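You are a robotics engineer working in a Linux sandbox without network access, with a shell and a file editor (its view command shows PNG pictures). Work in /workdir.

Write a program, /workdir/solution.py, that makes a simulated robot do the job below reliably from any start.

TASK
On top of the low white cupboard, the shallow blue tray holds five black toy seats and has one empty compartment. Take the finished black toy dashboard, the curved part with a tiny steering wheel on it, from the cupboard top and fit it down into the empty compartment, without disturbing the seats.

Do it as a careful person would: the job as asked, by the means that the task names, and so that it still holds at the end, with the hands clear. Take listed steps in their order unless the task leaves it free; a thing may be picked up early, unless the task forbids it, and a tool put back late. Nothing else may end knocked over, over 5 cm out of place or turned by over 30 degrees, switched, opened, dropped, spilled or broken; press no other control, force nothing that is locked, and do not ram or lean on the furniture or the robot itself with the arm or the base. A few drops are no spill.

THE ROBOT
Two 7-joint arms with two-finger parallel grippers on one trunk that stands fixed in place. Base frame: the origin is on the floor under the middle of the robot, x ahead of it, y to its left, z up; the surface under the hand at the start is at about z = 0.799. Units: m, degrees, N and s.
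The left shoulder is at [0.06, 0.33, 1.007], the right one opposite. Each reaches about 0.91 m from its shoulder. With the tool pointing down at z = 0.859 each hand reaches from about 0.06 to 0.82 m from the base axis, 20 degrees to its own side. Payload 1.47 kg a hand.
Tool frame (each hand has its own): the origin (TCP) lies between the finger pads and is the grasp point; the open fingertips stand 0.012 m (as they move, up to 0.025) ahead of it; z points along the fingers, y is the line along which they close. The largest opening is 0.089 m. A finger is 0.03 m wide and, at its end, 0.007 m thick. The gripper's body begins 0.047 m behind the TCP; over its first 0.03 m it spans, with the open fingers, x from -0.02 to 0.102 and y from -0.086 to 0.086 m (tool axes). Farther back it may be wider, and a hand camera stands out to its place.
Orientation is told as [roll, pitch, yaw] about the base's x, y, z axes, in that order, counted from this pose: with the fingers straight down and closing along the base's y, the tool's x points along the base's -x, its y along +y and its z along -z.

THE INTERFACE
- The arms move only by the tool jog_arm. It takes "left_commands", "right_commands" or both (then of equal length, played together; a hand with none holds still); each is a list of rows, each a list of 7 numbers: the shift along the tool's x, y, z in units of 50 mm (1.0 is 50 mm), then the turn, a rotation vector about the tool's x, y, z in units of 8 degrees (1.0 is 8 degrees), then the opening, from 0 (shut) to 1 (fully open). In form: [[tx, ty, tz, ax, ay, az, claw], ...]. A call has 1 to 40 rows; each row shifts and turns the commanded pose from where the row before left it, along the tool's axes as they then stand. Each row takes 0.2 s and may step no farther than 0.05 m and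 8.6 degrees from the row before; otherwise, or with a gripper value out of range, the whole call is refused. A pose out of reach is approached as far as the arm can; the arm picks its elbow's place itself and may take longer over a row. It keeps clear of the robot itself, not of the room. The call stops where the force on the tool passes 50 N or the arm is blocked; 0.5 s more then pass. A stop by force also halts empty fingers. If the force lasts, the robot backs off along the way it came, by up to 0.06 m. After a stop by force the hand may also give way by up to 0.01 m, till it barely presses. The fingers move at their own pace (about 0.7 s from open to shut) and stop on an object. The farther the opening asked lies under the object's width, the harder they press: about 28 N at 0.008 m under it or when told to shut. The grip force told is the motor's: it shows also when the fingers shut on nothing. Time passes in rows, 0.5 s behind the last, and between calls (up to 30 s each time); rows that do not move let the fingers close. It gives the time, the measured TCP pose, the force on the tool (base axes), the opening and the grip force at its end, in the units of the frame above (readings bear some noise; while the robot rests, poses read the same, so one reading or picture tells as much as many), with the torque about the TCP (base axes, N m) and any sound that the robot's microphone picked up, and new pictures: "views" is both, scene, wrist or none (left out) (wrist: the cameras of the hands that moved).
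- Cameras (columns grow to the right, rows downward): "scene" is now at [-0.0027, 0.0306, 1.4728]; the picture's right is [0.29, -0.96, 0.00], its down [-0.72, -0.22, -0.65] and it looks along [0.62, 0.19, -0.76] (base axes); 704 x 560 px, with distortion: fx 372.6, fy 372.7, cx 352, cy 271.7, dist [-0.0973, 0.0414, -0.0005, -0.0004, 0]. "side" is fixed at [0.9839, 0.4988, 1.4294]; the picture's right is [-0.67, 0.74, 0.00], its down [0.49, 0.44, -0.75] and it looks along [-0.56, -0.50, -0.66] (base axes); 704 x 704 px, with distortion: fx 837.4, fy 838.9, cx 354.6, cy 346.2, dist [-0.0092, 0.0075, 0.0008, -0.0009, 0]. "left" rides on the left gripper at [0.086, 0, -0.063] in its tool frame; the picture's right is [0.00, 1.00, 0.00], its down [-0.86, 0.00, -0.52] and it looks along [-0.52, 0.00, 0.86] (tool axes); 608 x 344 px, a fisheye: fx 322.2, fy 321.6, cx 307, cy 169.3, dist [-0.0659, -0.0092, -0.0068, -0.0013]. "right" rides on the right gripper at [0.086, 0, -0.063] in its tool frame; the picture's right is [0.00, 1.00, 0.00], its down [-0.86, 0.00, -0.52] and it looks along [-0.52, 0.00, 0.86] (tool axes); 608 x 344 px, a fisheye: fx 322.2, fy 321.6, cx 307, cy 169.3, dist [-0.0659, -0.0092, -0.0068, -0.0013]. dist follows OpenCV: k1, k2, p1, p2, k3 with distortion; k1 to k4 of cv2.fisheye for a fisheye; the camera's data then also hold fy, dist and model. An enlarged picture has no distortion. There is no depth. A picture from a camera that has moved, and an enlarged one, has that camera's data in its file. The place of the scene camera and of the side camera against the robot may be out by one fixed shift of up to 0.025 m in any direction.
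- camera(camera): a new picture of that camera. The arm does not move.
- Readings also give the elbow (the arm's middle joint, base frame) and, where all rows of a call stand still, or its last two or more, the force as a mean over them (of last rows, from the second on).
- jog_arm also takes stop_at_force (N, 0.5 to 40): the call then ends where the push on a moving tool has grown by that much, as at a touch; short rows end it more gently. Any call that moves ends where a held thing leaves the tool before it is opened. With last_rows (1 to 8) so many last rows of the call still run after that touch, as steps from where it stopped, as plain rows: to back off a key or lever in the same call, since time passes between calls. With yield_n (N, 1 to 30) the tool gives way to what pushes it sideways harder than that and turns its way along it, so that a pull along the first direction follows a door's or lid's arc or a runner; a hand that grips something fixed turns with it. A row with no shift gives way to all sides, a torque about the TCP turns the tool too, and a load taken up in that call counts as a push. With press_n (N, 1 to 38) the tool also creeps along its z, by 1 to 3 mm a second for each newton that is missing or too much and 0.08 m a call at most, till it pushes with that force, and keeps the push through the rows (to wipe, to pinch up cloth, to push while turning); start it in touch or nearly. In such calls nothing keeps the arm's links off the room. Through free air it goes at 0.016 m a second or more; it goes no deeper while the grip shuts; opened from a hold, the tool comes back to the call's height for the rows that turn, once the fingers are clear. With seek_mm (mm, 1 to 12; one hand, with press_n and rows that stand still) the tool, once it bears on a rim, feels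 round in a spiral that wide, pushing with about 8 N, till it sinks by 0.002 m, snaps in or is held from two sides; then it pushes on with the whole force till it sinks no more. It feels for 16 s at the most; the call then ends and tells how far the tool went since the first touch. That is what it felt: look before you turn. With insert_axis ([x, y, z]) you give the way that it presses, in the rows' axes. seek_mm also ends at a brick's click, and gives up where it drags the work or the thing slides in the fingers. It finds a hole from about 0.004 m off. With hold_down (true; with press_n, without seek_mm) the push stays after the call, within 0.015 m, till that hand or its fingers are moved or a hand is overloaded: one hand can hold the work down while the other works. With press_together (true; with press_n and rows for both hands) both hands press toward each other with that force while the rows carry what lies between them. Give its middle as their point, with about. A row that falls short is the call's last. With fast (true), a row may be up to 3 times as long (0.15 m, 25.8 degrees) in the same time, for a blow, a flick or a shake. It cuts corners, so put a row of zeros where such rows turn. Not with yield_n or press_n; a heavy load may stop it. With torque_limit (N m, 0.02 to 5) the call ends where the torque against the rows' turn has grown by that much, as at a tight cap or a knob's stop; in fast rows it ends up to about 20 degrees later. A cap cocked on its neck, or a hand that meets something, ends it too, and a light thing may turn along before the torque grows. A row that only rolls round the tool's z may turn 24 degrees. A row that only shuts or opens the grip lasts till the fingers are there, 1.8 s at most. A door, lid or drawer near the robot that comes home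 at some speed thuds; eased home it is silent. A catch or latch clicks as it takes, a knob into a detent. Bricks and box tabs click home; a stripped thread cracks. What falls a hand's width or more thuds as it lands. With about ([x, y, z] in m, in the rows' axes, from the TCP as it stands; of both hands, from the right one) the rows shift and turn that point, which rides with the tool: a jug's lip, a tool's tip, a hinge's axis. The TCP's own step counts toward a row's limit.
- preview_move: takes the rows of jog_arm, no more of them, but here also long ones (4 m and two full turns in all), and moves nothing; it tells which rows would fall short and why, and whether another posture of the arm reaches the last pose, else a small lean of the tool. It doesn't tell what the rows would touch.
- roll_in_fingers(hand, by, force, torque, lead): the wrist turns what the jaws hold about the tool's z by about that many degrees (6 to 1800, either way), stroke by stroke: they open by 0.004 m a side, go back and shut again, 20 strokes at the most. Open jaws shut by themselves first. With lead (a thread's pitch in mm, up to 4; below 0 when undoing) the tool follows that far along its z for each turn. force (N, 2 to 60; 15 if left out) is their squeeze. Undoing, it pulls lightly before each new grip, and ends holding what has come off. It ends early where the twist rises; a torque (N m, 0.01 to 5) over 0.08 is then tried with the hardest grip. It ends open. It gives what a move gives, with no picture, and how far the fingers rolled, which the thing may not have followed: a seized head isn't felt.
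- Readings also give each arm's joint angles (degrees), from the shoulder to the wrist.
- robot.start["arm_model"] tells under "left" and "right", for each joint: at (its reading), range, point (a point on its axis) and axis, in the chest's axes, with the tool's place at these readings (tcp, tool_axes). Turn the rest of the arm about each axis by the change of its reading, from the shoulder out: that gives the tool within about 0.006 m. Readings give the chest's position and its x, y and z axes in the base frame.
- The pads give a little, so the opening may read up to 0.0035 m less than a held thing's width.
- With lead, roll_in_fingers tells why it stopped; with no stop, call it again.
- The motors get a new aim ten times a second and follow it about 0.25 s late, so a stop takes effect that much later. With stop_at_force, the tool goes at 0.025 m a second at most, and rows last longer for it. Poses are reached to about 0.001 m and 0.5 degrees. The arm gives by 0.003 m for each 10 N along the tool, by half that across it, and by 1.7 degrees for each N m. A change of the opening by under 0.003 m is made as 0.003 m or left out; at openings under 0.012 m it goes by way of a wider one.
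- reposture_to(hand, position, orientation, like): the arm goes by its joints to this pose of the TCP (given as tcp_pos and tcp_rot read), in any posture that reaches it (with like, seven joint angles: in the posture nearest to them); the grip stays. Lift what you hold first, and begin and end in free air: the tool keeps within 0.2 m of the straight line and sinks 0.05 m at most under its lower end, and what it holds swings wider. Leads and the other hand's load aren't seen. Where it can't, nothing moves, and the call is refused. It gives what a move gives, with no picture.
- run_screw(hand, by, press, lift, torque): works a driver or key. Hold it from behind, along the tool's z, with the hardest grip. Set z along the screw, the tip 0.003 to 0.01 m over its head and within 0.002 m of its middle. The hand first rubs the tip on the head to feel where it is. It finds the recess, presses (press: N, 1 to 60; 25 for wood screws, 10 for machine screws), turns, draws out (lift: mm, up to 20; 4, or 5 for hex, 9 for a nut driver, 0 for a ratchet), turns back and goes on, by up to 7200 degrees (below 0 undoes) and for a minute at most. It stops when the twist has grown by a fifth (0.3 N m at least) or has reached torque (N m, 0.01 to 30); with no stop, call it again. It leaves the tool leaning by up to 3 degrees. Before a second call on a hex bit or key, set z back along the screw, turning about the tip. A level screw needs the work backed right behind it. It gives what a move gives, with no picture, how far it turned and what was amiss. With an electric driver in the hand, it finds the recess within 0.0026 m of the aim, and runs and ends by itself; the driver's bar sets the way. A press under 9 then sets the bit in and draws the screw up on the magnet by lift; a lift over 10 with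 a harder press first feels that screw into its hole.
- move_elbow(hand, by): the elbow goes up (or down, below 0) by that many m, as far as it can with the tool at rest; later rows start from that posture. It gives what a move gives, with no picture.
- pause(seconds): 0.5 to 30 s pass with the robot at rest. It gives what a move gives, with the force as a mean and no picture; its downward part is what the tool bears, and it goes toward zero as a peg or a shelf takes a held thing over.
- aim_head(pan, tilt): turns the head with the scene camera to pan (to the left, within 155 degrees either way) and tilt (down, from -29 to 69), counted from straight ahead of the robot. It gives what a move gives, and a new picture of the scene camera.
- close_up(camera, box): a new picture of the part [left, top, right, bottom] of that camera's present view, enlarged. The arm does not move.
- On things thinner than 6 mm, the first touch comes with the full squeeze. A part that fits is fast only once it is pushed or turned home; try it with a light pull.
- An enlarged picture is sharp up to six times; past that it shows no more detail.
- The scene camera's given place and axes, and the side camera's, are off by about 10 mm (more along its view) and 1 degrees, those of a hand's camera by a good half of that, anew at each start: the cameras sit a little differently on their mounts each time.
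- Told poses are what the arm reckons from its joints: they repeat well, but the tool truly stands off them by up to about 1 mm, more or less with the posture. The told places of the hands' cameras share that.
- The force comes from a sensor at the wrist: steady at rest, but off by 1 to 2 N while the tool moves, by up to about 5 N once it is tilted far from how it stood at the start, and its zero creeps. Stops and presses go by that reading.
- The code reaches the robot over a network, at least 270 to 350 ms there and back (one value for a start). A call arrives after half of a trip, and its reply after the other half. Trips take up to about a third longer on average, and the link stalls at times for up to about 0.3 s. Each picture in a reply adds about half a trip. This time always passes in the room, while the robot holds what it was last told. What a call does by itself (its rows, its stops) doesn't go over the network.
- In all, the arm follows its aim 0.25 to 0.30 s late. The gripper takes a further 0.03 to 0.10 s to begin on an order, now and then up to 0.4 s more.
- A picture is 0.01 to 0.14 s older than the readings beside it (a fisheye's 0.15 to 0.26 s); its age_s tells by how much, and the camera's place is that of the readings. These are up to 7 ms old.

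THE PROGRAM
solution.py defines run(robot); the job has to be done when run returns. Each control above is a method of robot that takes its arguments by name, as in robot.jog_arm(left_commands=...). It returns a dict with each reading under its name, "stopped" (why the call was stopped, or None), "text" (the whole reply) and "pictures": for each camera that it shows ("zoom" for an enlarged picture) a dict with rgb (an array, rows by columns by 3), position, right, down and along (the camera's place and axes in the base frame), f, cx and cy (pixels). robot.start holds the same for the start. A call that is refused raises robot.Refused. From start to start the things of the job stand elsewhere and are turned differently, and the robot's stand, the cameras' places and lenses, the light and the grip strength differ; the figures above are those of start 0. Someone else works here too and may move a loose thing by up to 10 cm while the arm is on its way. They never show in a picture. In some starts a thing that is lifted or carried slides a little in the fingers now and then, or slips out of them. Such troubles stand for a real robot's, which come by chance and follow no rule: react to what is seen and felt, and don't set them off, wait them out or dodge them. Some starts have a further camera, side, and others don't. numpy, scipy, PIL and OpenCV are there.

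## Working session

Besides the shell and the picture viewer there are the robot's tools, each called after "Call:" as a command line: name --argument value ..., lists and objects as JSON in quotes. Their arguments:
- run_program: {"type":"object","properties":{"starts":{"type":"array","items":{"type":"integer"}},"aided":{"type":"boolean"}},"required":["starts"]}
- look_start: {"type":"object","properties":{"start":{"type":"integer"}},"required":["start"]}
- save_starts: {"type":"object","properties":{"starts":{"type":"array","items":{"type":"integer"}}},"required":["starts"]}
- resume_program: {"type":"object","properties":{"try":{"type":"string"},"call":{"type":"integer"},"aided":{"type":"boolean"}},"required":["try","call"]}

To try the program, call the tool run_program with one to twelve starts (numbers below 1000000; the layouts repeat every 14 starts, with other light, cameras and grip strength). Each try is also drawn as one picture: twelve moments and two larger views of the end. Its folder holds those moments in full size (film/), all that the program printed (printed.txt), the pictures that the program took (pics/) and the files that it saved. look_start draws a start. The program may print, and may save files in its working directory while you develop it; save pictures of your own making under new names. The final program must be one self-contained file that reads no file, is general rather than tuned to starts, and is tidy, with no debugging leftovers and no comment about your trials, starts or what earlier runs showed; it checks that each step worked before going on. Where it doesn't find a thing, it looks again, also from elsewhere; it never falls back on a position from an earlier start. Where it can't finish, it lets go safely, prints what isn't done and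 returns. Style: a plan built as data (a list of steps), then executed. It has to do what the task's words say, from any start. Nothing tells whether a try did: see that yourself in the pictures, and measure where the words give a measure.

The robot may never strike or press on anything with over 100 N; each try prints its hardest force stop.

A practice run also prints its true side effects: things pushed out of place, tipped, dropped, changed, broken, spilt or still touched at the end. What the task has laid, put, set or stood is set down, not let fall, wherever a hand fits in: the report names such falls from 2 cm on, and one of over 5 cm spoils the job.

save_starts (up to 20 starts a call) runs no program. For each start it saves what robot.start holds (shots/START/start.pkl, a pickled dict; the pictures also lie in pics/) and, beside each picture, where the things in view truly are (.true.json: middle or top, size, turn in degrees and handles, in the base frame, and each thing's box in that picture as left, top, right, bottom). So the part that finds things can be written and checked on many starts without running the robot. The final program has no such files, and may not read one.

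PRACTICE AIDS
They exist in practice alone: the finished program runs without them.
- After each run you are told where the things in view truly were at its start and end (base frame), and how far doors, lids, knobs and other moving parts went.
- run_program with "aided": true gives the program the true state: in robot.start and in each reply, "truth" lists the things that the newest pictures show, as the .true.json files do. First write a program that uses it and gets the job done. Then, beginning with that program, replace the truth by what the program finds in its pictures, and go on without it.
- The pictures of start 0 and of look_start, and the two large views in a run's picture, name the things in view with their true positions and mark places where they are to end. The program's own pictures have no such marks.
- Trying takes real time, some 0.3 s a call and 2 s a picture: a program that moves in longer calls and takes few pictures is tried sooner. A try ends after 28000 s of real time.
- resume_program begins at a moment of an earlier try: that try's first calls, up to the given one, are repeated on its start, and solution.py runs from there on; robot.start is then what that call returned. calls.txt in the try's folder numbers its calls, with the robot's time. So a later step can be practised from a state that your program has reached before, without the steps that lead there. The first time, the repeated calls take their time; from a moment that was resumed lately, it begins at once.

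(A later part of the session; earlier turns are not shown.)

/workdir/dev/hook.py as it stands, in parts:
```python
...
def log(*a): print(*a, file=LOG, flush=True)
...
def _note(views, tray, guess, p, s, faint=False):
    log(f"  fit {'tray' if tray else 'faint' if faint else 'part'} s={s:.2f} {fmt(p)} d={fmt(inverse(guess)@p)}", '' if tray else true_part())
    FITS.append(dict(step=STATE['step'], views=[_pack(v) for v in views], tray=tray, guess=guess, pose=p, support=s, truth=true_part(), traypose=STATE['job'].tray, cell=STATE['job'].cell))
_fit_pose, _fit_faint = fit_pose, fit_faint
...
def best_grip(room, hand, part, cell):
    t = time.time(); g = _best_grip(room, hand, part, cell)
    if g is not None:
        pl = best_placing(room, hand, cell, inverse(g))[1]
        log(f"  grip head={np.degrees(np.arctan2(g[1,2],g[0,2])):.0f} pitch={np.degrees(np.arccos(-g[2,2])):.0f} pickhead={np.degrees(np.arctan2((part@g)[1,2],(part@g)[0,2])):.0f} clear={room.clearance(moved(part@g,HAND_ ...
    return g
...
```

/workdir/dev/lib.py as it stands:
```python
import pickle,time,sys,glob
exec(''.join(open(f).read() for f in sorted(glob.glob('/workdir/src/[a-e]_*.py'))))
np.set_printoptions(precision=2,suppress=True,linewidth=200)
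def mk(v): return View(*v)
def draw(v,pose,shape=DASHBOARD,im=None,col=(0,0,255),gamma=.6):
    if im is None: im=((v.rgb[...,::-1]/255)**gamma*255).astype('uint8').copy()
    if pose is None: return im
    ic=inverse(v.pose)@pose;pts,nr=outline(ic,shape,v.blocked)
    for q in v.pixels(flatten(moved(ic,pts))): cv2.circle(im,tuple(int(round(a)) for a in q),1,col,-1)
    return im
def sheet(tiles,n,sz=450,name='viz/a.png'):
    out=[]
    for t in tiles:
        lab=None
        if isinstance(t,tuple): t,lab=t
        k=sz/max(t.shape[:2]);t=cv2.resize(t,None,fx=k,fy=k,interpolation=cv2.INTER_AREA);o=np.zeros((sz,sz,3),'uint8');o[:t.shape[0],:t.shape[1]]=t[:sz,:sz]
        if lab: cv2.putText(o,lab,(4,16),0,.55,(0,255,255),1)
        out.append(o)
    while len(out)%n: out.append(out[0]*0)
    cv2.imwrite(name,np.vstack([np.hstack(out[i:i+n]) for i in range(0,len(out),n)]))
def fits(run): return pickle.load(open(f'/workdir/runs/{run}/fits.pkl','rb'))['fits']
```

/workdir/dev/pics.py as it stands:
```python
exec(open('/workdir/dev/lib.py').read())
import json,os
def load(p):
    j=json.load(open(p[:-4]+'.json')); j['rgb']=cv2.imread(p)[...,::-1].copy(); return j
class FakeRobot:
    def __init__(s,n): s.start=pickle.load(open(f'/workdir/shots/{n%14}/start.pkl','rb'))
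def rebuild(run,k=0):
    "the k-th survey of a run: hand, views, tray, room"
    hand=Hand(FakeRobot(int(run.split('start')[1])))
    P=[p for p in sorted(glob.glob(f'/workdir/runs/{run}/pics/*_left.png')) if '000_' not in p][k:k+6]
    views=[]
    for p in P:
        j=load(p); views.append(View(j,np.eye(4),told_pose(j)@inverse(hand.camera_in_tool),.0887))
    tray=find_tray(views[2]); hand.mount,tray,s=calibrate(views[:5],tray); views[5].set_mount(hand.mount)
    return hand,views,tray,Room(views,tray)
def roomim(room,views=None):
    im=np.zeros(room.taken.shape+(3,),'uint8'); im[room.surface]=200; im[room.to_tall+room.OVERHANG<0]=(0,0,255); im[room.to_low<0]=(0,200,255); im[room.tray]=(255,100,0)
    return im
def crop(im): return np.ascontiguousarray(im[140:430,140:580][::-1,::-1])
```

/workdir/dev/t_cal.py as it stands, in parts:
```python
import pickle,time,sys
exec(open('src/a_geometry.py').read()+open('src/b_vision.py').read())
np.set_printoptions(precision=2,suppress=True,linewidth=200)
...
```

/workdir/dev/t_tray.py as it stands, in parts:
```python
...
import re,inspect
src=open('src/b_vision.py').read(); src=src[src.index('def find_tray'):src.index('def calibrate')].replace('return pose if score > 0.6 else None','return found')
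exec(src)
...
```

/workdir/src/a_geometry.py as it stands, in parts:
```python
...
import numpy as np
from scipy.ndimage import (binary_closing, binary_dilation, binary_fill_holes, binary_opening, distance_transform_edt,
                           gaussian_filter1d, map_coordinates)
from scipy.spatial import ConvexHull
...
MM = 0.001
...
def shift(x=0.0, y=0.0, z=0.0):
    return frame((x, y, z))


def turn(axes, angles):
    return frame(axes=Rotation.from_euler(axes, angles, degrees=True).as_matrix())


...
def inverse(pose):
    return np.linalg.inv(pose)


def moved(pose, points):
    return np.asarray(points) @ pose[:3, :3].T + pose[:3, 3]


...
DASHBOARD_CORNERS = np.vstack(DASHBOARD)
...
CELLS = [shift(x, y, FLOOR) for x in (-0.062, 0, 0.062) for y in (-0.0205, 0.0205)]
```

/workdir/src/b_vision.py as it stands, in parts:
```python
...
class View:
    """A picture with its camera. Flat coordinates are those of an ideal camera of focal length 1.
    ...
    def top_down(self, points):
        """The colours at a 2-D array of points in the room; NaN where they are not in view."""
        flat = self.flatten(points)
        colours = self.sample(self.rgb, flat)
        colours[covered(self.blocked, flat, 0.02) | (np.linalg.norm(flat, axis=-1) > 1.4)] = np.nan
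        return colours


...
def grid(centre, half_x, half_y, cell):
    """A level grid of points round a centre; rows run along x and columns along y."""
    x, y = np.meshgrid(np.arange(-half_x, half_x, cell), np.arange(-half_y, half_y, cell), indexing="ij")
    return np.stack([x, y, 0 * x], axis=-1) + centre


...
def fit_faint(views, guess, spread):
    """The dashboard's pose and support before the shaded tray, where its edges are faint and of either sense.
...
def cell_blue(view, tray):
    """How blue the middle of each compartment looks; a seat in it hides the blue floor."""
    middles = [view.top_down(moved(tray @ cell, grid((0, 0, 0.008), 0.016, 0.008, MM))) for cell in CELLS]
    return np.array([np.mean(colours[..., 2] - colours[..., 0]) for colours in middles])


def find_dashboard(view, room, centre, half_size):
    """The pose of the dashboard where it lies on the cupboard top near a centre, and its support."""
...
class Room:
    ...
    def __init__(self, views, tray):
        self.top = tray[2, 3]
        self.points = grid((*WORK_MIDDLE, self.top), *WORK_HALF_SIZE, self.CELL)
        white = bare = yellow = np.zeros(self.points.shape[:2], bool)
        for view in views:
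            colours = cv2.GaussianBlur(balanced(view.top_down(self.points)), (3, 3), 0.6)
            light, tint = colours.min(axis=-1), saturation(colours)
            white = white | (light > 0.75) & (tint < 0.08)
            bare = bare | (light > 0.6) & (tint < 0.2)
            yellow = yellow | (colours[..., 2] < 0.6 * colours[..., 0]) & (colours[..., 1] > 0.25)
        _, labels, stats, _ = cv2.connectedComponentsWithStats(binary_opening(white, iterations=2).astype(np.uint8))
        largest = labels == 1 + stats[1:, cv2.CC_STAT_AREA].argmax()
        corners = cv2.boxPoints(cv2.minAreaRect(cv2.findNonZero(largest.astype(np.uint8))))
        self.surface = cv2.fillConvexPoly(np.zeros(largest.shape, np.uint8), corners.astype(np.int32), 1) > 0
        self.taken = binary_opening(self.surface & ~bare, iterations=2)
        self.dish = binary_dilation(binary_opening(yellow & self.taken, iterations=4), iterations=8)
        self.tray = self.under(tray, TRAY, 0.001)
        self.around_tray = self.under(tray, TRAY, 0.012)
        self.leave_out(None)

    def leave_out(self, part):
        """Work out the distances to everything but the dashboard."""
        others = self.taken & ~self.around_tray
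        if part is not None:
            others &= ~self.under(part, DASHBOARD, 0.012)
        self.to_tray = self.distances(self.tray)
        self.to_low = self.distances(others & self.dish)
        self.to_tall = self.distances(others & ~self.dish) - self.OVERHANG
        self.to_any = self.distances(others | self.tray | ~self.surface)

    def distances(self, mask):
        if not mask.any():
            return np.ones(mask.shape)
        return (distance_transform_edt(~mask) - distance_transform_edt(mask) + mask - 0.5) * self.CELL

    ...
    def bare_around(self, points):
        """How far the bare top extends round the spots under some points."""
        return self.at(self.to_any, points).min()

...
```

View /workdir/viz/a.png

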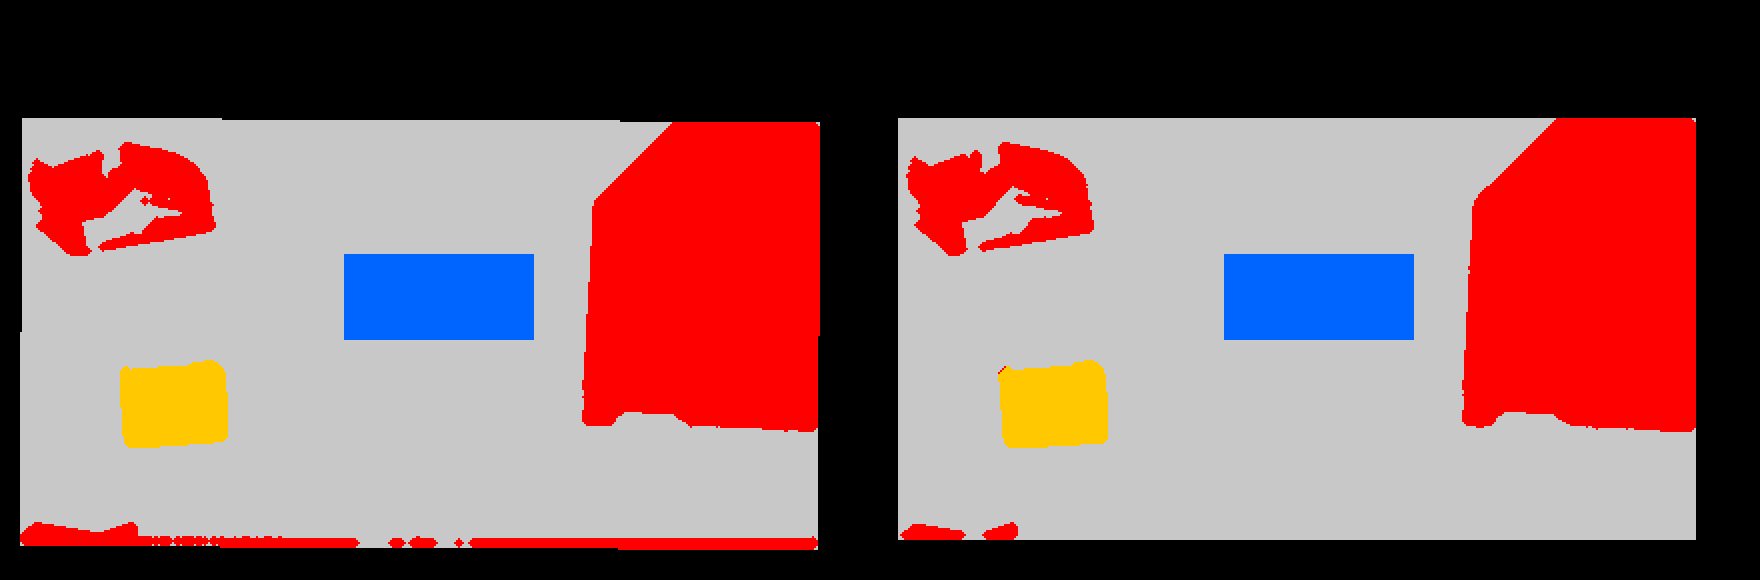

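```bash
cd /workdir && python3 - <<'E'
def sub(f,a,b):
    s=open(f).read(); assert s.count(a)==1,(f,a,s.count(a)); open(f,'w').write(s.replace(a,b))
B='src/b_vision.py'
sub(B,'binary_opening(white, iterations=2).astype','binary_opening(white, iterations=6).astype')
sub(B,'self.taken = binary_opening(self.surface & ~bare, iterations=2)','self.taken = binary_opening(binary_erosion(self.surface, iterations=8) & ~bare, iterations=2)')
sub(B,'''        self.to_low = self.distances(others & self.dish)
        self.to_tall = self.distances(others & ~self.dish) - self.OVERHANG''','''        self.to_low = self.distances(others)
        self.to_tall = self.distances(binary_opening(others & ~self.dish, np.ones((6, 6)))) - self.OVERHANG''')
sub('src/a_geometry.py','''from scipy.ndimage import (binary_closing, binary_dilation, binary_fill_holes, binary_opening, distance_transform_edt,
                           gaussian_filter1d, map_coordinates)''','''from scipy.ndimage import (binary_closing, binary_dilation, binary_erosion, binary_fill_holes, binary_opening,
                           distance_transform_edt, gaussian_filter1d, map_coordinates)''')
exec(open('dev/lib.py').read())
T=[]
for r in sorted(glob.glob('runs/012_*')):
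    F=fits(r[5:])
    if not F: continue
    b=F[-1];c=[l for l in open(r+'/log.txt') if l.startswith('CASE')][0][5:].strip()
    e=inverse(b['traypose']@b['cell'])@b['pose']
    print(r,c,'%.2f'%b['support'],e[:3,3]*1e3,Rotation.from_matrix(e[:3,:3]).as_euler('xyz',degrees=True),b['truth'])
    T+=[(draw(mk(v),None),r[-2:]+c) for v in b['views']]
sheet(T,6,320)
E
```

```text
runs/012_start36 (0, 3, 0) 0.55 [6.32 4.89 4.22] [ -10.52   12.1  -179.7 ] ([0.789, 0.017, 0.811], -90.0, 52)
runs/012_start37 (0, 5, 0) 0.47 [ 2.62 -2.5   4.17] [-7.6  -9.35  0.19] ([0.782, 0.003, 0.809], 90.0, 59)
runs/012_start38 (-24, 0, 10) 0.33 [ 2.23 31.66  9.57] [ -21.43   -2.18 -178.72] ([0.769, -0.021, 0.806], -56.0, 86)
runs/012_start39 (5, 0, 0) 0.57 [ 1.56 -3.62  3.04] [ 25.78   0.02 179.58] ([0.758, -0.053, 0.811], -91.0, 97)
runs/012_start40 (-19, 0, 10) 0.53 [-1.72 12.44  3.28] [19.19  6.85 -0.81] ([0.678, -0.002, 0.812], 89.0, 101)
runs/012_start41 (-5, 0, 0) 0.50 [2.39 5.   2.02] [ 27.94  -5.78 -12.21] ([0.734, -0.048, 0.812], 78.0, 97)
runs/012_start42 (-9, 0, 4) 0.38 [-1.72 10.61  1.09] [19.83 -4.18  0.81] ([0.728, -0.003, 0.812], 91.0, 99)
runs/012_start43 (-14, 0, 8) 0.38 [3.44 2.45 2.75] [21.24 -6.28 -6.52] ([0.734, -0.062, 0.812], 84.0, 96)
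runs/012_start44 (0, -6, 0) 0.54 [-6.68  5.19 -0.4 ] [-14.68 -10.74 167.52] ([0.688, -0.047, 0.812], -102.0, 52)
runs/012_start46 (0, -3, 0) 0.58 [-7.73 -3.9   5.3 ] [-13.4   15.4   -1.52] ([0.689, 0.059, 0.811], 87.0, 52)
runs/012_start47 (-30, 0, 10) 0.37 [ 8.1 28.8  6.7] [ 20.06   0.96 177.92] ([0.667, -0.035, 0.812], -92.0, 119)
```

View /workdir/viz/a.png

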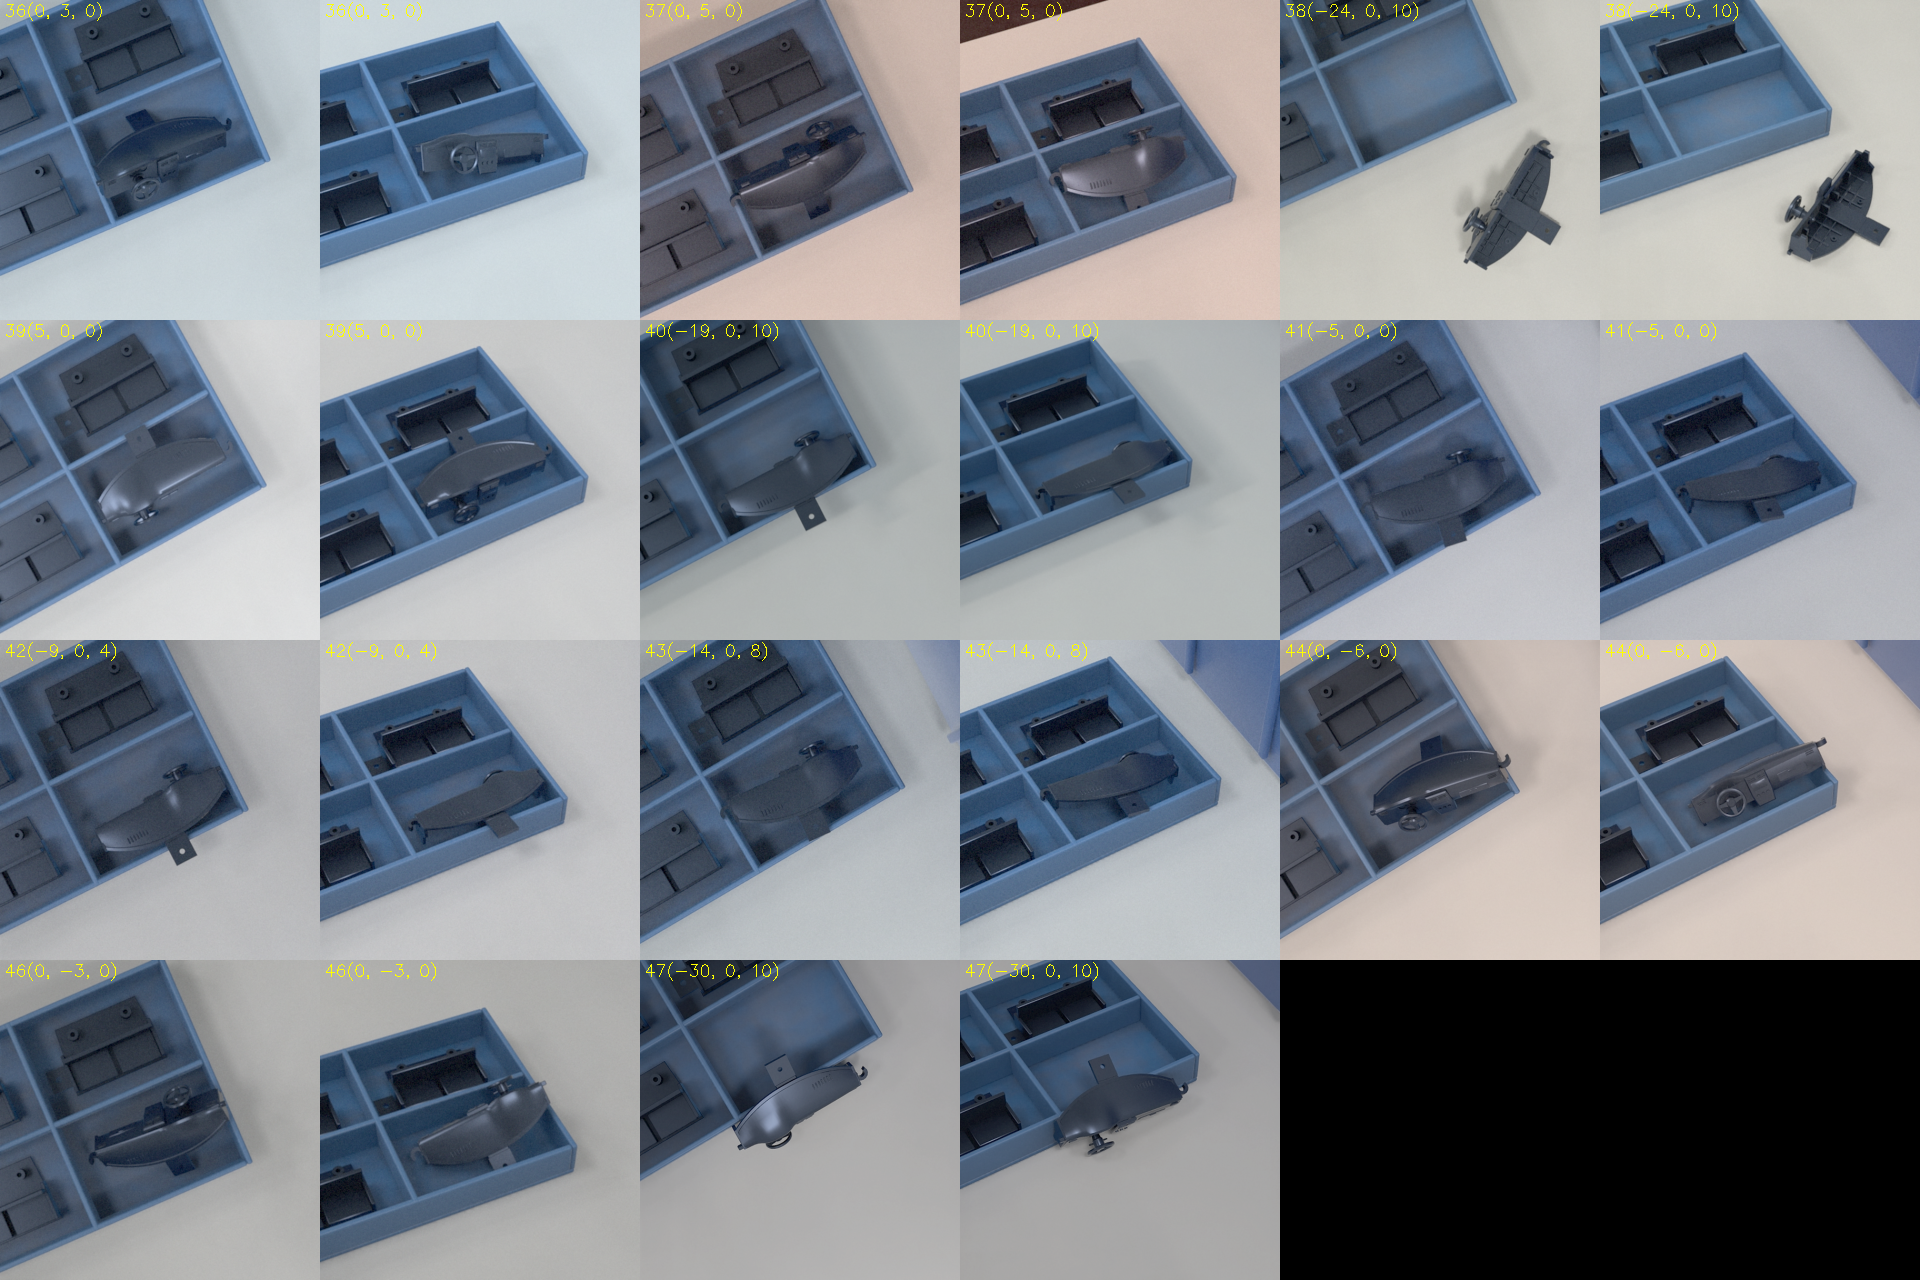

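```bash
cd /workdir && cat > dev/t_hung.py <<'E'
exec(open('dev/lib.py').read())
T=[]
def centred(cell,part):
    level=turn('z',np.degrees(np.arctan2(*(inverse(cell)@part)[1::-1,0]))); c=moved(level,DASHBOARD_CORNERS)[:,:2]
    return cell@shift(*-(c.min(0)+c.max(0))/2)@level
for r in sorted(glob.glob('runs/012_*'))+sorted(glob.glob('runs/011_*'))[:6]:
    F=fits(r[5:])
    if not F: continue
    b=F[-1];cell=b['traypose']@b['cell'];vs=[mk(v) for v in b['views']][-2:]
    g=centred(cell,b['guess']); back=np.array([-1.,0,0])
    t=time.time();res=[]
    for d,roll in ((0,0),(0,30),(12,30),(12,-15),(26,45),(26,-15)):
        res.append(fit_faint(vs,shift(*back*d*MM)@shift(z=abs(roll)*.1*MM)@g@turn('x',roll),[4,5,3,12,8,8]))
    p,s=max(res,key=lambda f:f[1]);e=inverse(cell)@p
    rise=(moved(e,DASHBOARD_CORNERS)-DASHBOARD_CORNERS)[:,2].max()
    print(r[5:],np.array([f[1] for f in res]),'rise %.1f'%(rise*1e3),e[:3,3]*1e3,Rotation.from_matrix(e[:3,:3]).as_euler('xyz',degrees=True).round(),b['truth'][2],'%.1f'%(time.time()-t))
    T+=[(draw(v,p),r[-2:]) for v in vs]
sheet(T[:24],6,320)
E
python3 dev/t_hung.py
```

```text
012_start36 [0.6  0.36 0.35 0.59 0.24 0.38] rise 14.7 [6.43 5.2  6.26] [ -14.   16. -180.] 52 4.2
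012_start37 [0.46 0.4  0.32 0.36 0.4  0.23] rise 9.0 [ 2.62 -2.6   4.09] [-7. -9.  0.] 59 4.2
012_start38 [0.24 0.31 0.32 0.34 0.31 0.33] rise -2.8 [-6.79 17.28 -7.45] [ -20.    1. -177.] 86 4.3
012_start39 [0.58 0.58 0.37 0.42 0.35 0.4 ] rise 13.2 [ 1.58 -4.24  3.08] [ 30.   0. 180.] 97 4.3
012_start40 [0.66 0.4  0.68 0.66 0.68 0.66] rise 15.4 [-0.85 15.09  3.68] [35. -0. -1.] 101 4.6
012_start41 [0.55 0.37 0.56 0.55 0.33 0.19] rise 13.8 [2.66 5.74 2.73] [ 32.  -5. -12.] 97 4.3
012_start42 [0.46 0.39 0.57 0.44 0.57 0.45] rise 15.4 [-2.65 12.61  3.89] [35. -0.  1.] 99 4.5
012_start43 [0.28 0.51 0.51 0.21 0.36 0.2 ] rise 15.9 [3.9  4.37 4.79] [32. -6. -6.] 96 4.6
012_start44 [0.63 0.48 0.49 0.62 0.28 0.42] rise 15.8 [-6.99  5.31  6.86] [-17. -17. 168.] 52 4.2
012_start46 [0.57 0.38 0.39 0.56 0.31 0.34] rise 13.6 [-7.76 -3.75  5.32] [-13.  16.  -2.] 52 4.5
012_start47 [0.34 0.27 0.75 0.51 0.77 0.34] rise 20.7 [ 8.86 22.1   3.85] [ 56.   3. 178.] 119 4.5
011_start18 [0.49 0.49 0.45 0.47 0.33 0.25] rise 1.1 [-2.01 -3.74  0.48] [-0. -1.  1.] 66 4.4
011_start20 [0.49 0.45 0.46 0.49 0.3  0.23] rise 1.2 [-2.11 -2.67  0.51] [ 1. -1.  1.] 66 4.5
011_start22 [0.57 0.57 0.53 0.57 0.33 0.33] rise 0.9 [1.75 2.79 0.32] [  1.  -1. 179.] 66 4.3
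011_start23 [0.53 0.52 0.51 0.51 0.3  0.24] rise 1.7 [-2.7  -1.95 -0.91] [7. 0. 0.] 66 4.4
011_start25 [0.62 0.62 0.38 0.62 0.38 0.44] rise -0.7 [ 1.64  3.1  -1.36] [   0.   -1. -179.] 66 4.2
011_start26 [0.45 0.44 0.38 0.45 0.26 0.21] rise 1.2 [-1.89 -2.91  0.69] [-1. -1.  1.] 66 4.3
```

```bash
cd /workdir && python3 - <<'E'
import json,glob
for f in glob.glob('shots/13/pics/*.true.json'):
    j=json.load(open(f)); j=j if isinstance(j,list) else j.get('things',j)
    for t in j:
        if 'bin' in t['name']: print(t['centre'],t['yaw'])
E
cat > dev/t_near.py <<'E'
exec(open('dev/pics.py').read())
rng=np.random.default_rng(0)
stats={}
for run,c in (('012_start47',(.54,.05)),('012_start41',(.57,0)),('012_start43',(.59,-.03)),('012_start38',(.58,.16)),('012_start36',(.73,.07))):
    hand,views,tray,room=rebuild(run)
    part,s=find_dashboard(views[5],room,c,.17); room.leave_out(part)
    cell=tray@CELLS[cell_blue(views[0],tray).argmax()]
    print(run,'arm',hand.arm_length)
    for i in range(120):
        yaw=rng.choice([90,-90])+rng.normal()*18
        p=shift(cell[0,3]-rng.uniform(.03,.085),cell[1,3]+rng.uniform(-.03,.12),room.top)@turn('z',yaw)
        gap=room.bare_around(moved(p,DASHBOARD_CORNERS))
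        if gap<-.001: continue
        stats.setdefault(int(max(gap,0)*1e3//5*5),[]).append(best_grip(room,hand,p,cell) is not None)
for k in sorted(stats): print(k,len(stats[k]),'%.2f'%np.mean(stats[k]))
E
python3 dev/t_near.py
```

```text
[0.74, -0.2, 0.862] -93.0
[0.74, -0.2, 0.862] -93.0
[0.74, -0.2, 0.862] -93.0
[0.74, -0.2, 0.862] -93.0
012_start47 arm 0.6487490746965827
012_start41 arm 0.648851517488259
012_start43 arm 0.6488461390256813
012_start38 arm 0.6487800664416092
012_start36 arm 0.6488403195880448
0 61 0.74
5 57 0.77
10 51 0.84
15 57 0.82
20 61 0.89
25 64 0.89
30 44 0.98
35 63 0.97
40 24 0.92
45 9 1.00
```

```bash
cd /workdir && grep "^  jog\|^  rep\|^[a-z]" runs/012_start41/log.txt | head -36 | sed 's/w=.*F=/F=/' | cut -c1-135; python3 - <<'E'
exec(open('dev/pics.py').read())
P=[p for p in sorted(glob.glob('runs/012_start41/pics/*.png')) if 'zoom' not in p and 'right' not in p and 'side' not in p]
pts=grid((.7,-.15,.7995),.22,.22,.002);T=[]
for p in P:
    im=np.nan_to_num(View(load(p)).top_down(pts)).astype('uint8')[::-1,::-1,::-1].copy()
    for k in range(0,220,25): im[k,::4]=im[::4,k]=(0,255,255)
    T.append((im,p[-13:]))
sheet(T,6,300)
E
```

```text
clear_the_view
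  rep t=1.7 n=0 [ 463.6  181.1 1026.2] q=[  74  -15  -48  117  -11   73 -150] e=[  87  380 1299] F=[-0.1, -0.1, -0.1] 
  rep t=5.7 n=0 [ 449.7  330.3 1099.3] q=[  0 -33   0 132   0  61   0] e=[ -57  330 1281] F=[-0.6, -0.2, 0.1] 
spot_the_tray
survey
  jog t=10.5 n=11 [669.4  51.8 974.9] q=[ 23  18  -2 118 -24  -8  22] e=[ 191  276 1269] F=[-0.8, 0.6, 0.6] 
  jog t=14.8 n=10 [638.3 109.  988.8] q=[-60  68  89 116 -55  28 -61] e=[ 241  540 1115] F=[-0.4, 0.3, 0.5] 
  jog t=20.8 n=19 [610.7  39.5 989.9] q=[ 26  39  32  84  98 -64 -34] e=[ 242  209 1208] F=[-0.5, -0.2, 0.9] 
  jog t=24.9 n=13 [ 486.6    0.4 1060.1] q=[ -10   28   74   85  138  -58 -150] e=[ 219  308 1258] F=[-0.5, -0.3, 0.2] 
  jog t=27.4 n=6 [ 551.6  150.9 1062.4] q=[ -32   24   74   89  143  -56 -152] e=[ 199  356 1269] F=[-0.3, -0.4, 0.5] 
locate_the_dashboard
  jog t=32.5 n=5 [530.9  13.8 980.5] q=[  -8   34   66   91  129  -50 -142] e=[ 245  307 1239] F=[-0.3, -0.5, 0.8] 
reach_for_it
  jog t=37.8 n=3 [531.   14.2 980.6] q=[  -8   34   66   91  129  -50 -142] e=[ 245  307 1239] F=[-0.2, -0.4, 0.7] 
  rep t=43.0 n=0 [569.8  -9.2 998.3] q=[ -3  78 107  43 -56 113 -88] e=[ 345  294 1084] F=[-0.2, 0.0, -0.1] 
take_it
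  jog t=45.0 n=4 [568.5  -8.9 888.5] q=[-11  89 104  59 -61 104 -87] e=[ 357  335 1023] F=[-0.2, -0.1, -0.3] 
  jog t=48.3 n=3 [571.5  -7.9 848.6] q=[-12  92 102  62 -62 100 -89] e=[ 357  343 1006] F=[0.1, -0.2, 0.0] 
  jog t=50.8 n=2 [570.7  -6.6 828.1] q=[-13  94 100  63 -63  98 -89] e=[357 347 997] F=[-0.2, -0.1, 0.1] 
  jog t=53.1 n=3 [570.6  -6.7 828.4] q=[-14  94 100  64 -63  98 -89] e=[357 349 997] F=[-0.5, -0.3, -0.3] 
  jog t=54.8 n=4 [570.6  -6.8 854.6] q=[-13  92 102  62 -62 100 -88] e=[ 357  345 1007] F=[0.2, 0.0, -0.1] 
carry_it
  jog t=60.2 n=21 [684.6 -18.5 854.2] q=[ -25   86   89   92 -109   62   45] e=[ 347  405 1028] F=[-0.7, 0.1, 0.6] stopped in row 21 (l
  jog t=62.0 n=3 [684.6 -18.5 854.3] q=[ -25   86   89   92 -109   62   45] e=[ 347  405 1028] F=[-0.6, 0.3, 0.7] 
  jog t=63.7 n=4 [684.9 -17.9 969.3] q=[-24  78  98  88 -99  70  40] e=[ 342  396 1076] F=[-0.4, -0.3, 0.6] 
locate_the_dashboard
  jog t=65.1 n=3 [ 651.    -3.9 1007.4] q=[-26  74 102  92 -93  77  40] e=[ 332  408 1099] F=[-0.4, -0.1, 0.7] 
reach_for_it
survey
  jog t=70.4 n=4 [662.3  56.1 975.9] q=[ -45   80   98  114 -118   59   56] e=[ 299  498 1065] F=[-0.4, -0.3, 0.7] 
  jog t=74.0 n=10 [640.7 107.7 988.9] q=[-58  89 100 113 -78  46 -52] e=[ 260  550 1020] F=[-0.6, 0.3, 0.8] 
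  jog t=79.2 n=19 [610.7  36.3 989.7] q=[ -20   95  111  117 -144  118  125] e=[352 387 999] F=[-0.2, -0.1, 0.5] 
  jog t=83.2 n=13 [ 486.3    2.  1061.5] q=[-26  92 129 118 -99 106  47] e=[ 342  424 1028] F=[-0.6, 0.1, 0.4] 
  jog t=85.8 n=6 [ 551.3  152.6 1062.5] q=[ -42   97  133  121 -101  112   47] e=[ 305  499 1008] F=[-0.9, 0.0, 0.2] 
locate_the_dashboard
  jog t=90.2 n=7 [660.  -18.5 980.5] q=[ -17   96  118   92 -116   94   36] e=[ 354  374 1004] F=[-0.3, -0.2, 0.7] 
```

View /workdir/viz/a.png

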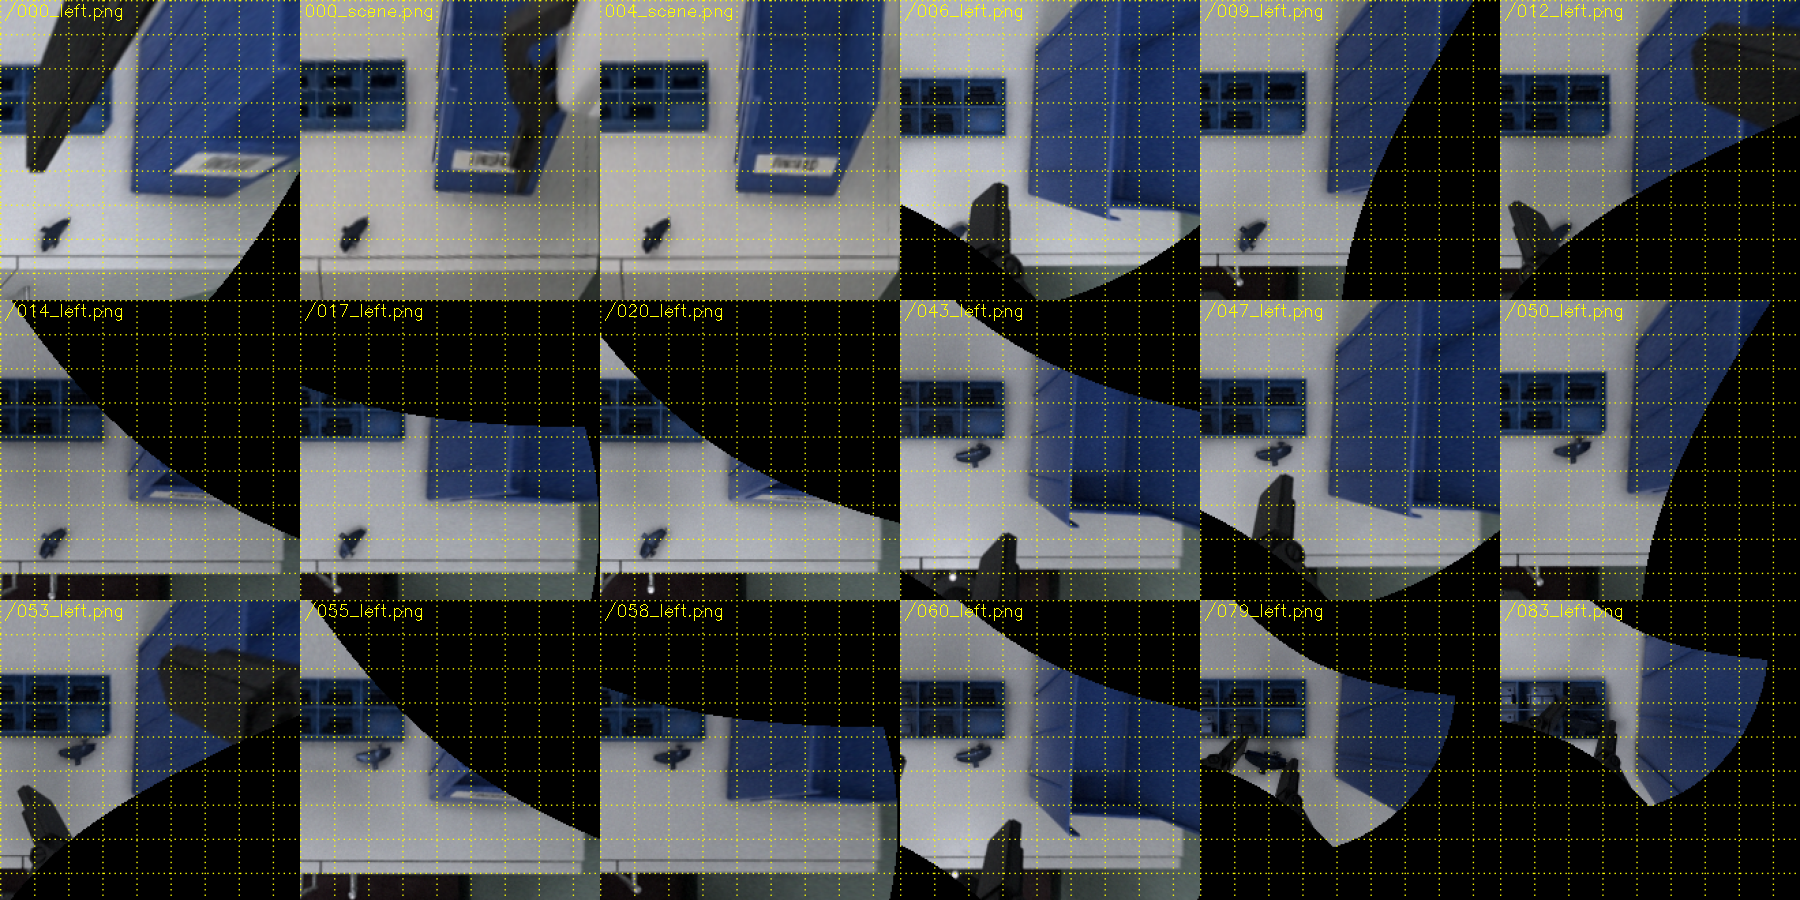

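```bash
cd /workdir && grep "^  jog\|^  rep\|^[a-z]" runs/012_start41/log.txt | tail -14 | cut -c1-160; ls runs/012_start41/film; python3 - <<'E'
exec(open('dev/lib.py').read())
P=sorted(glob.glob('runs/012_start41/film/*.png'))
sheet([(cv2.imread(p),p[-22:]) for p in P[-6:]],3,600)
E
```

```text
carry_it
  jog t=112.5 n=7 [685.5 -20.9 853.5] q=[  5  42  24  95 -74  10  60] e=[ 289  288 1192] w=55.6 g=25.2 F=[-0.2, 0.0, 0.2] 
fit_it_in
  jog t=117.3 n=4 [740.4 -48.7 847.7] q=[  7  54  28  78 -65  17  46] e=[ 320  274 1141] w=55.6 g=25.5 F=[-0.4, -0.1, 0.4] 
  jog t=119.3 n=3 [735.3 -46.2 844.6] q=[  6  54  28  80 -65  17  47] e=[ 319  276 1144] w=55.6 g=25.3 F=[-0.4, -0.4, 0.4] 
  jog t=121.0 n=3 [735.2 -46.2 844.4] q=[  6  54  28  80 -65  17  47] e=[ 319  276 1144] w=61.2 g=0.0 F=[-0.4, -0.4, 0.4] 
  jog t=123.1 n=6 [734.5 -45.4 903.4] q=[  3  48  34  81 -59  22  40] e=[ 306  287 1169] w=61.2 g=0.1 F=[-0.4, -0.3, 0.6] 
check_it_is_seated
  jog t=125.0 n=3 [734.5 -45.5 903.4] q=[  3  48  34  81 -59  22  40] e=[ 306  287 1169] w=88.7 g=0.0 F=[-0.3, -0.3, 0.7] 
  jog t=126.4 n=3 [734.7 -45.5 969.5] q=[  0  45  40  80 -54  29  34] e=[ 294  296 1187] w=88.7 g=0.0 F=[-0.3, -0.3, 0.7] 
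  jog t=127.9 n=3 [703.9 -31.7 985.4] q=[ -4  42  48  79 -44  43  23] e=[ 285  307 1200] w=88.7 g=0.0 F=[-0.5, -0.4, 0.6] 
  jog t=131.4 n=7 [581.5  39.8 953.6] q=[ 57  25 -32 140  -8 -53  16] e=[ 172  209 1255] w=88.7 g=0.0 F=[-0.4, -0.4, 0.8] 
withdraw
  jog t=134.4 n=5 [ 581.2   38.3 1073.3] q=[ 62   2 -34 139  -3 -32   3] e=[ 112  294 1298] w=88.7 g=0.0 F=[-0.5, 0.1, 0.3] 
00_0s.png
01_7s.png
02_21s.png
03_32s.png
04_43s.png
05_55s.png
06_71s.png
07_86s.png
08_98s.png
09_110s.png
10_125s.png
11_135s.png
```

View /workdir/viz/a.png

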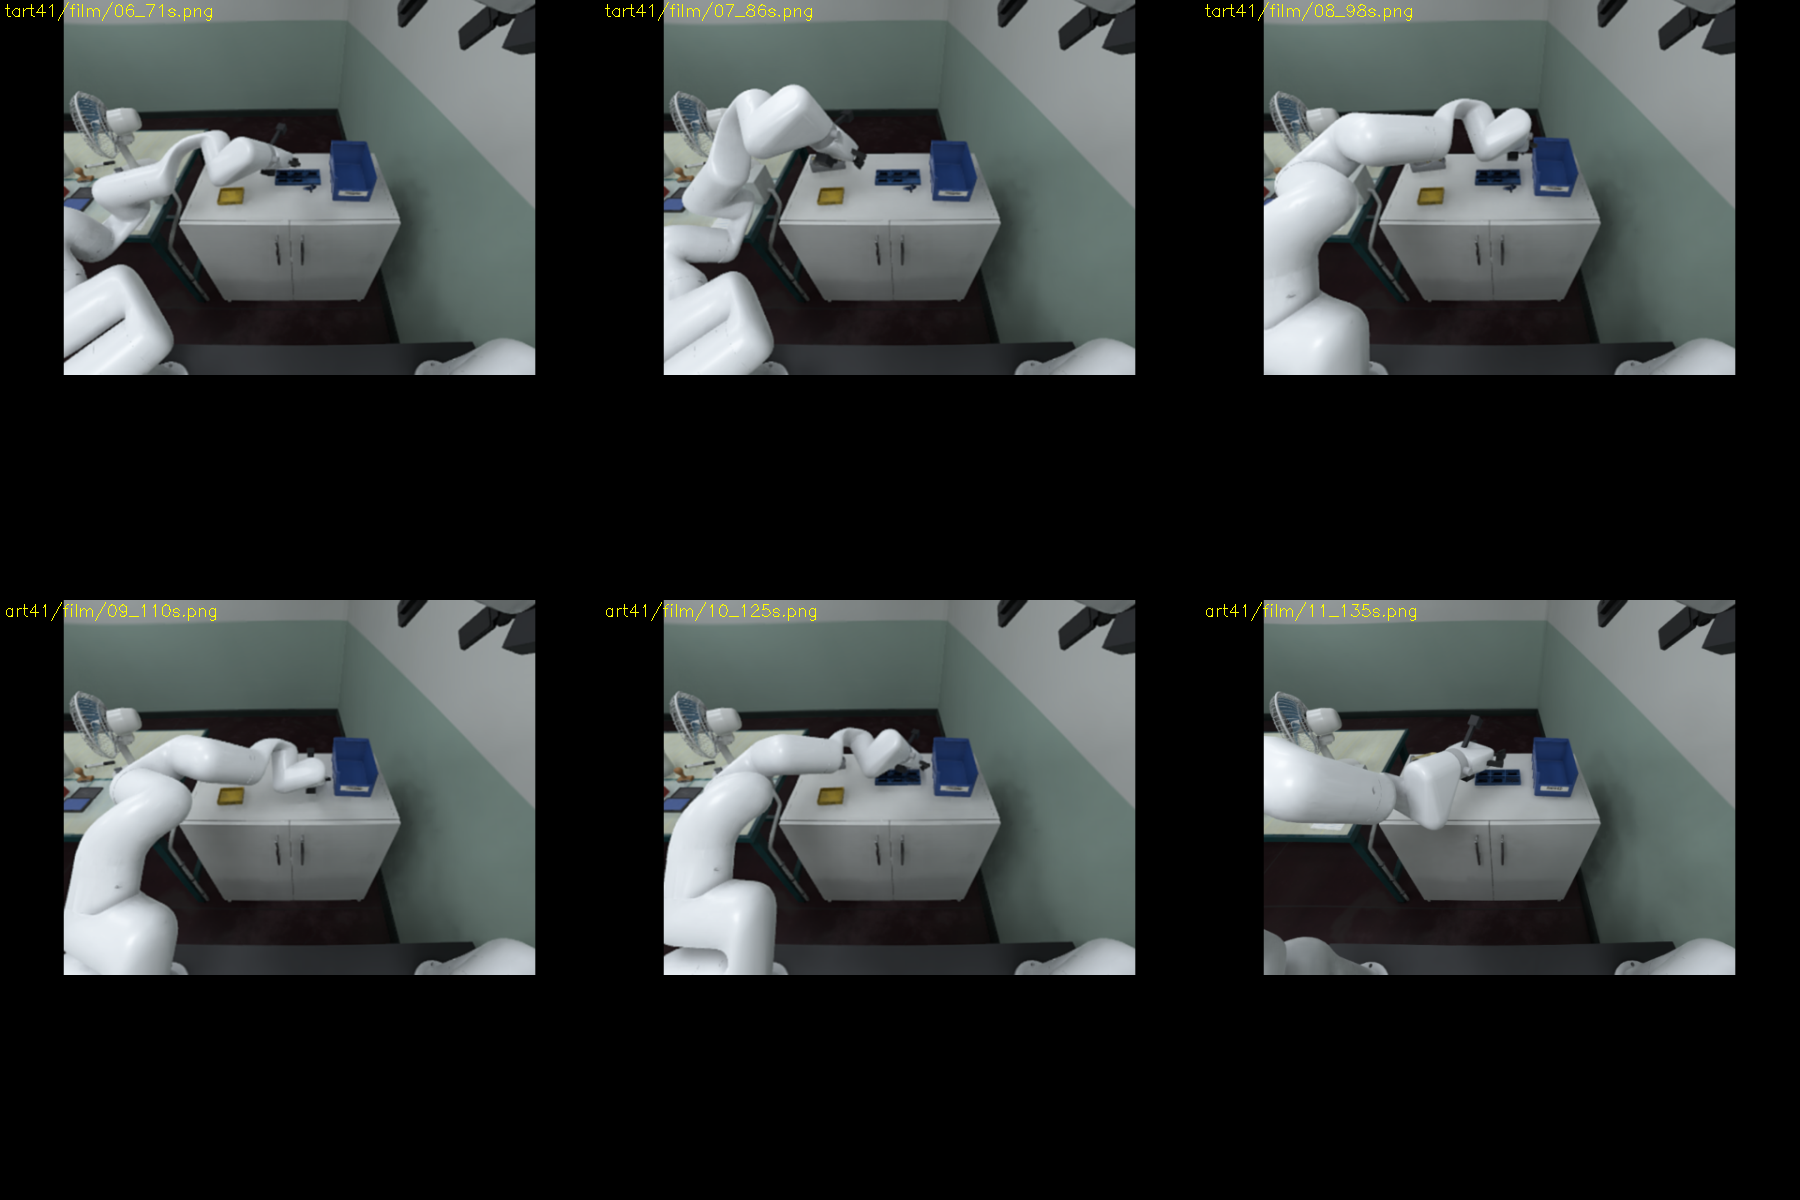

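```bash
cd /workdir && awk '/t=9[0-9]\./{f=1} f' runs/012_start41/log.txt | grep "^  jog\|^  rep" | head -9 | cut -c1-160; sed -n '50,68p' runs/012_start41/calls.txt | tr '\n' ';'; python3 - <<'E'
exec(open('dev/pics.py').read())
P=['runs/012_start41/pics/'+n for n in ('043_left.png','079_left.png','083_left.png','047_left.png')]
sheet([(cv2.imread(p),p[-13:]) for p in P],2,900)
im=cv2.imread('viz/a.png'); cv2.imwrite('viz/a.png',np.vstack([im[:510],im[900:1410]]))
E
```

```text
  jog t=90.2 n=7 [660.  -18.5 980.5] q=[ -17   96  118   92 -116   94   36] e=[ 354  374 1004] w=72.1 g=0.0 F=[-0.3, -0.2, 0.7] 
  jog t=95.1 n=3 [660.4 -18.4 981. ] q=[ -17   96  118   91 -116   94   36] e=[ 354  374 1004] w=72.1 g=0.0 F=[-0.7, -0.1, 0.3] 
  rep t=98.1 n=0 [690.3 -37.9 998. ] q=[ 14  32  27  85 -58  42  69] e=[ 244  260 1230] w=72.1 g=0.0 F=[-0.5, -0.1, 0.3] 
  jog t=100.0 n=4 [689.2 -39.3 887.6] q=[ 18  40  20  88 -70  33  83] e=[ 268  243 1202] w=72.1 g=0.1 F=[-0.6, 0.2, 0.3] 
  jog t=103.3 n=3 [690.8 -36.7 847. ] q=[ 20  43  16  88 -75  30  89] e=[ 277  235 1187] w=72.1 g=0.1 F=[-0.4, -0.2, 0.5] 
  jog t=105.6 n=2 [690.1 -36.2 827.5] q=[ 21  45  15  88 -76  29  90] e=[ 282  231 1178] w=72.1 g=0.1 F=[-0.2, -0.1, 0.8] 
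  jog t=108.0 n=3 [690.1 -36.1 827.6] q=[ 21  45  15  88 -76  29  90] e=[ 282  231 1179] w=55.6 g=25.1 F=[-0.2, -0.1, 0.9] 
  jog t=109.6 n=4 [690.  -36.  853.4] q=[ 20  42  17  88 -73  30  87] e=[ 275  237 1190] w=55.6 g=25.6 F=[-0.5, -0.3, 0.3] 
  jog t=112.5 n=7 [685.5 -20.9 853.5] q=[  5  42  24  95 -74  10  60] e=[ 289  288 1192] w=55.6 g=25.2 F=[-0.2, 0.0, 0.2] 
50 98.4 s preview_move;51 100.0 s jog_arm;52 100.4 s close_up;53 103.3 s jog_arm;54 103.6 s close_up;55 105.6 s jog_arm;56 105.9 s close_up;57 108.0 s jog_arm;58 109.6 s jog_arm;59 110.0 s close_up;60 112.5 s jog_arm;61 112.9 s camera;62 113.4 s close_up;63 117.3 s jog_arm;64 117.6 s camera;65 119.3 s jog_arm;66 121.0 s jog_arm;67 123.1 s jog_arm;68 125.0 s jog_arm;
```

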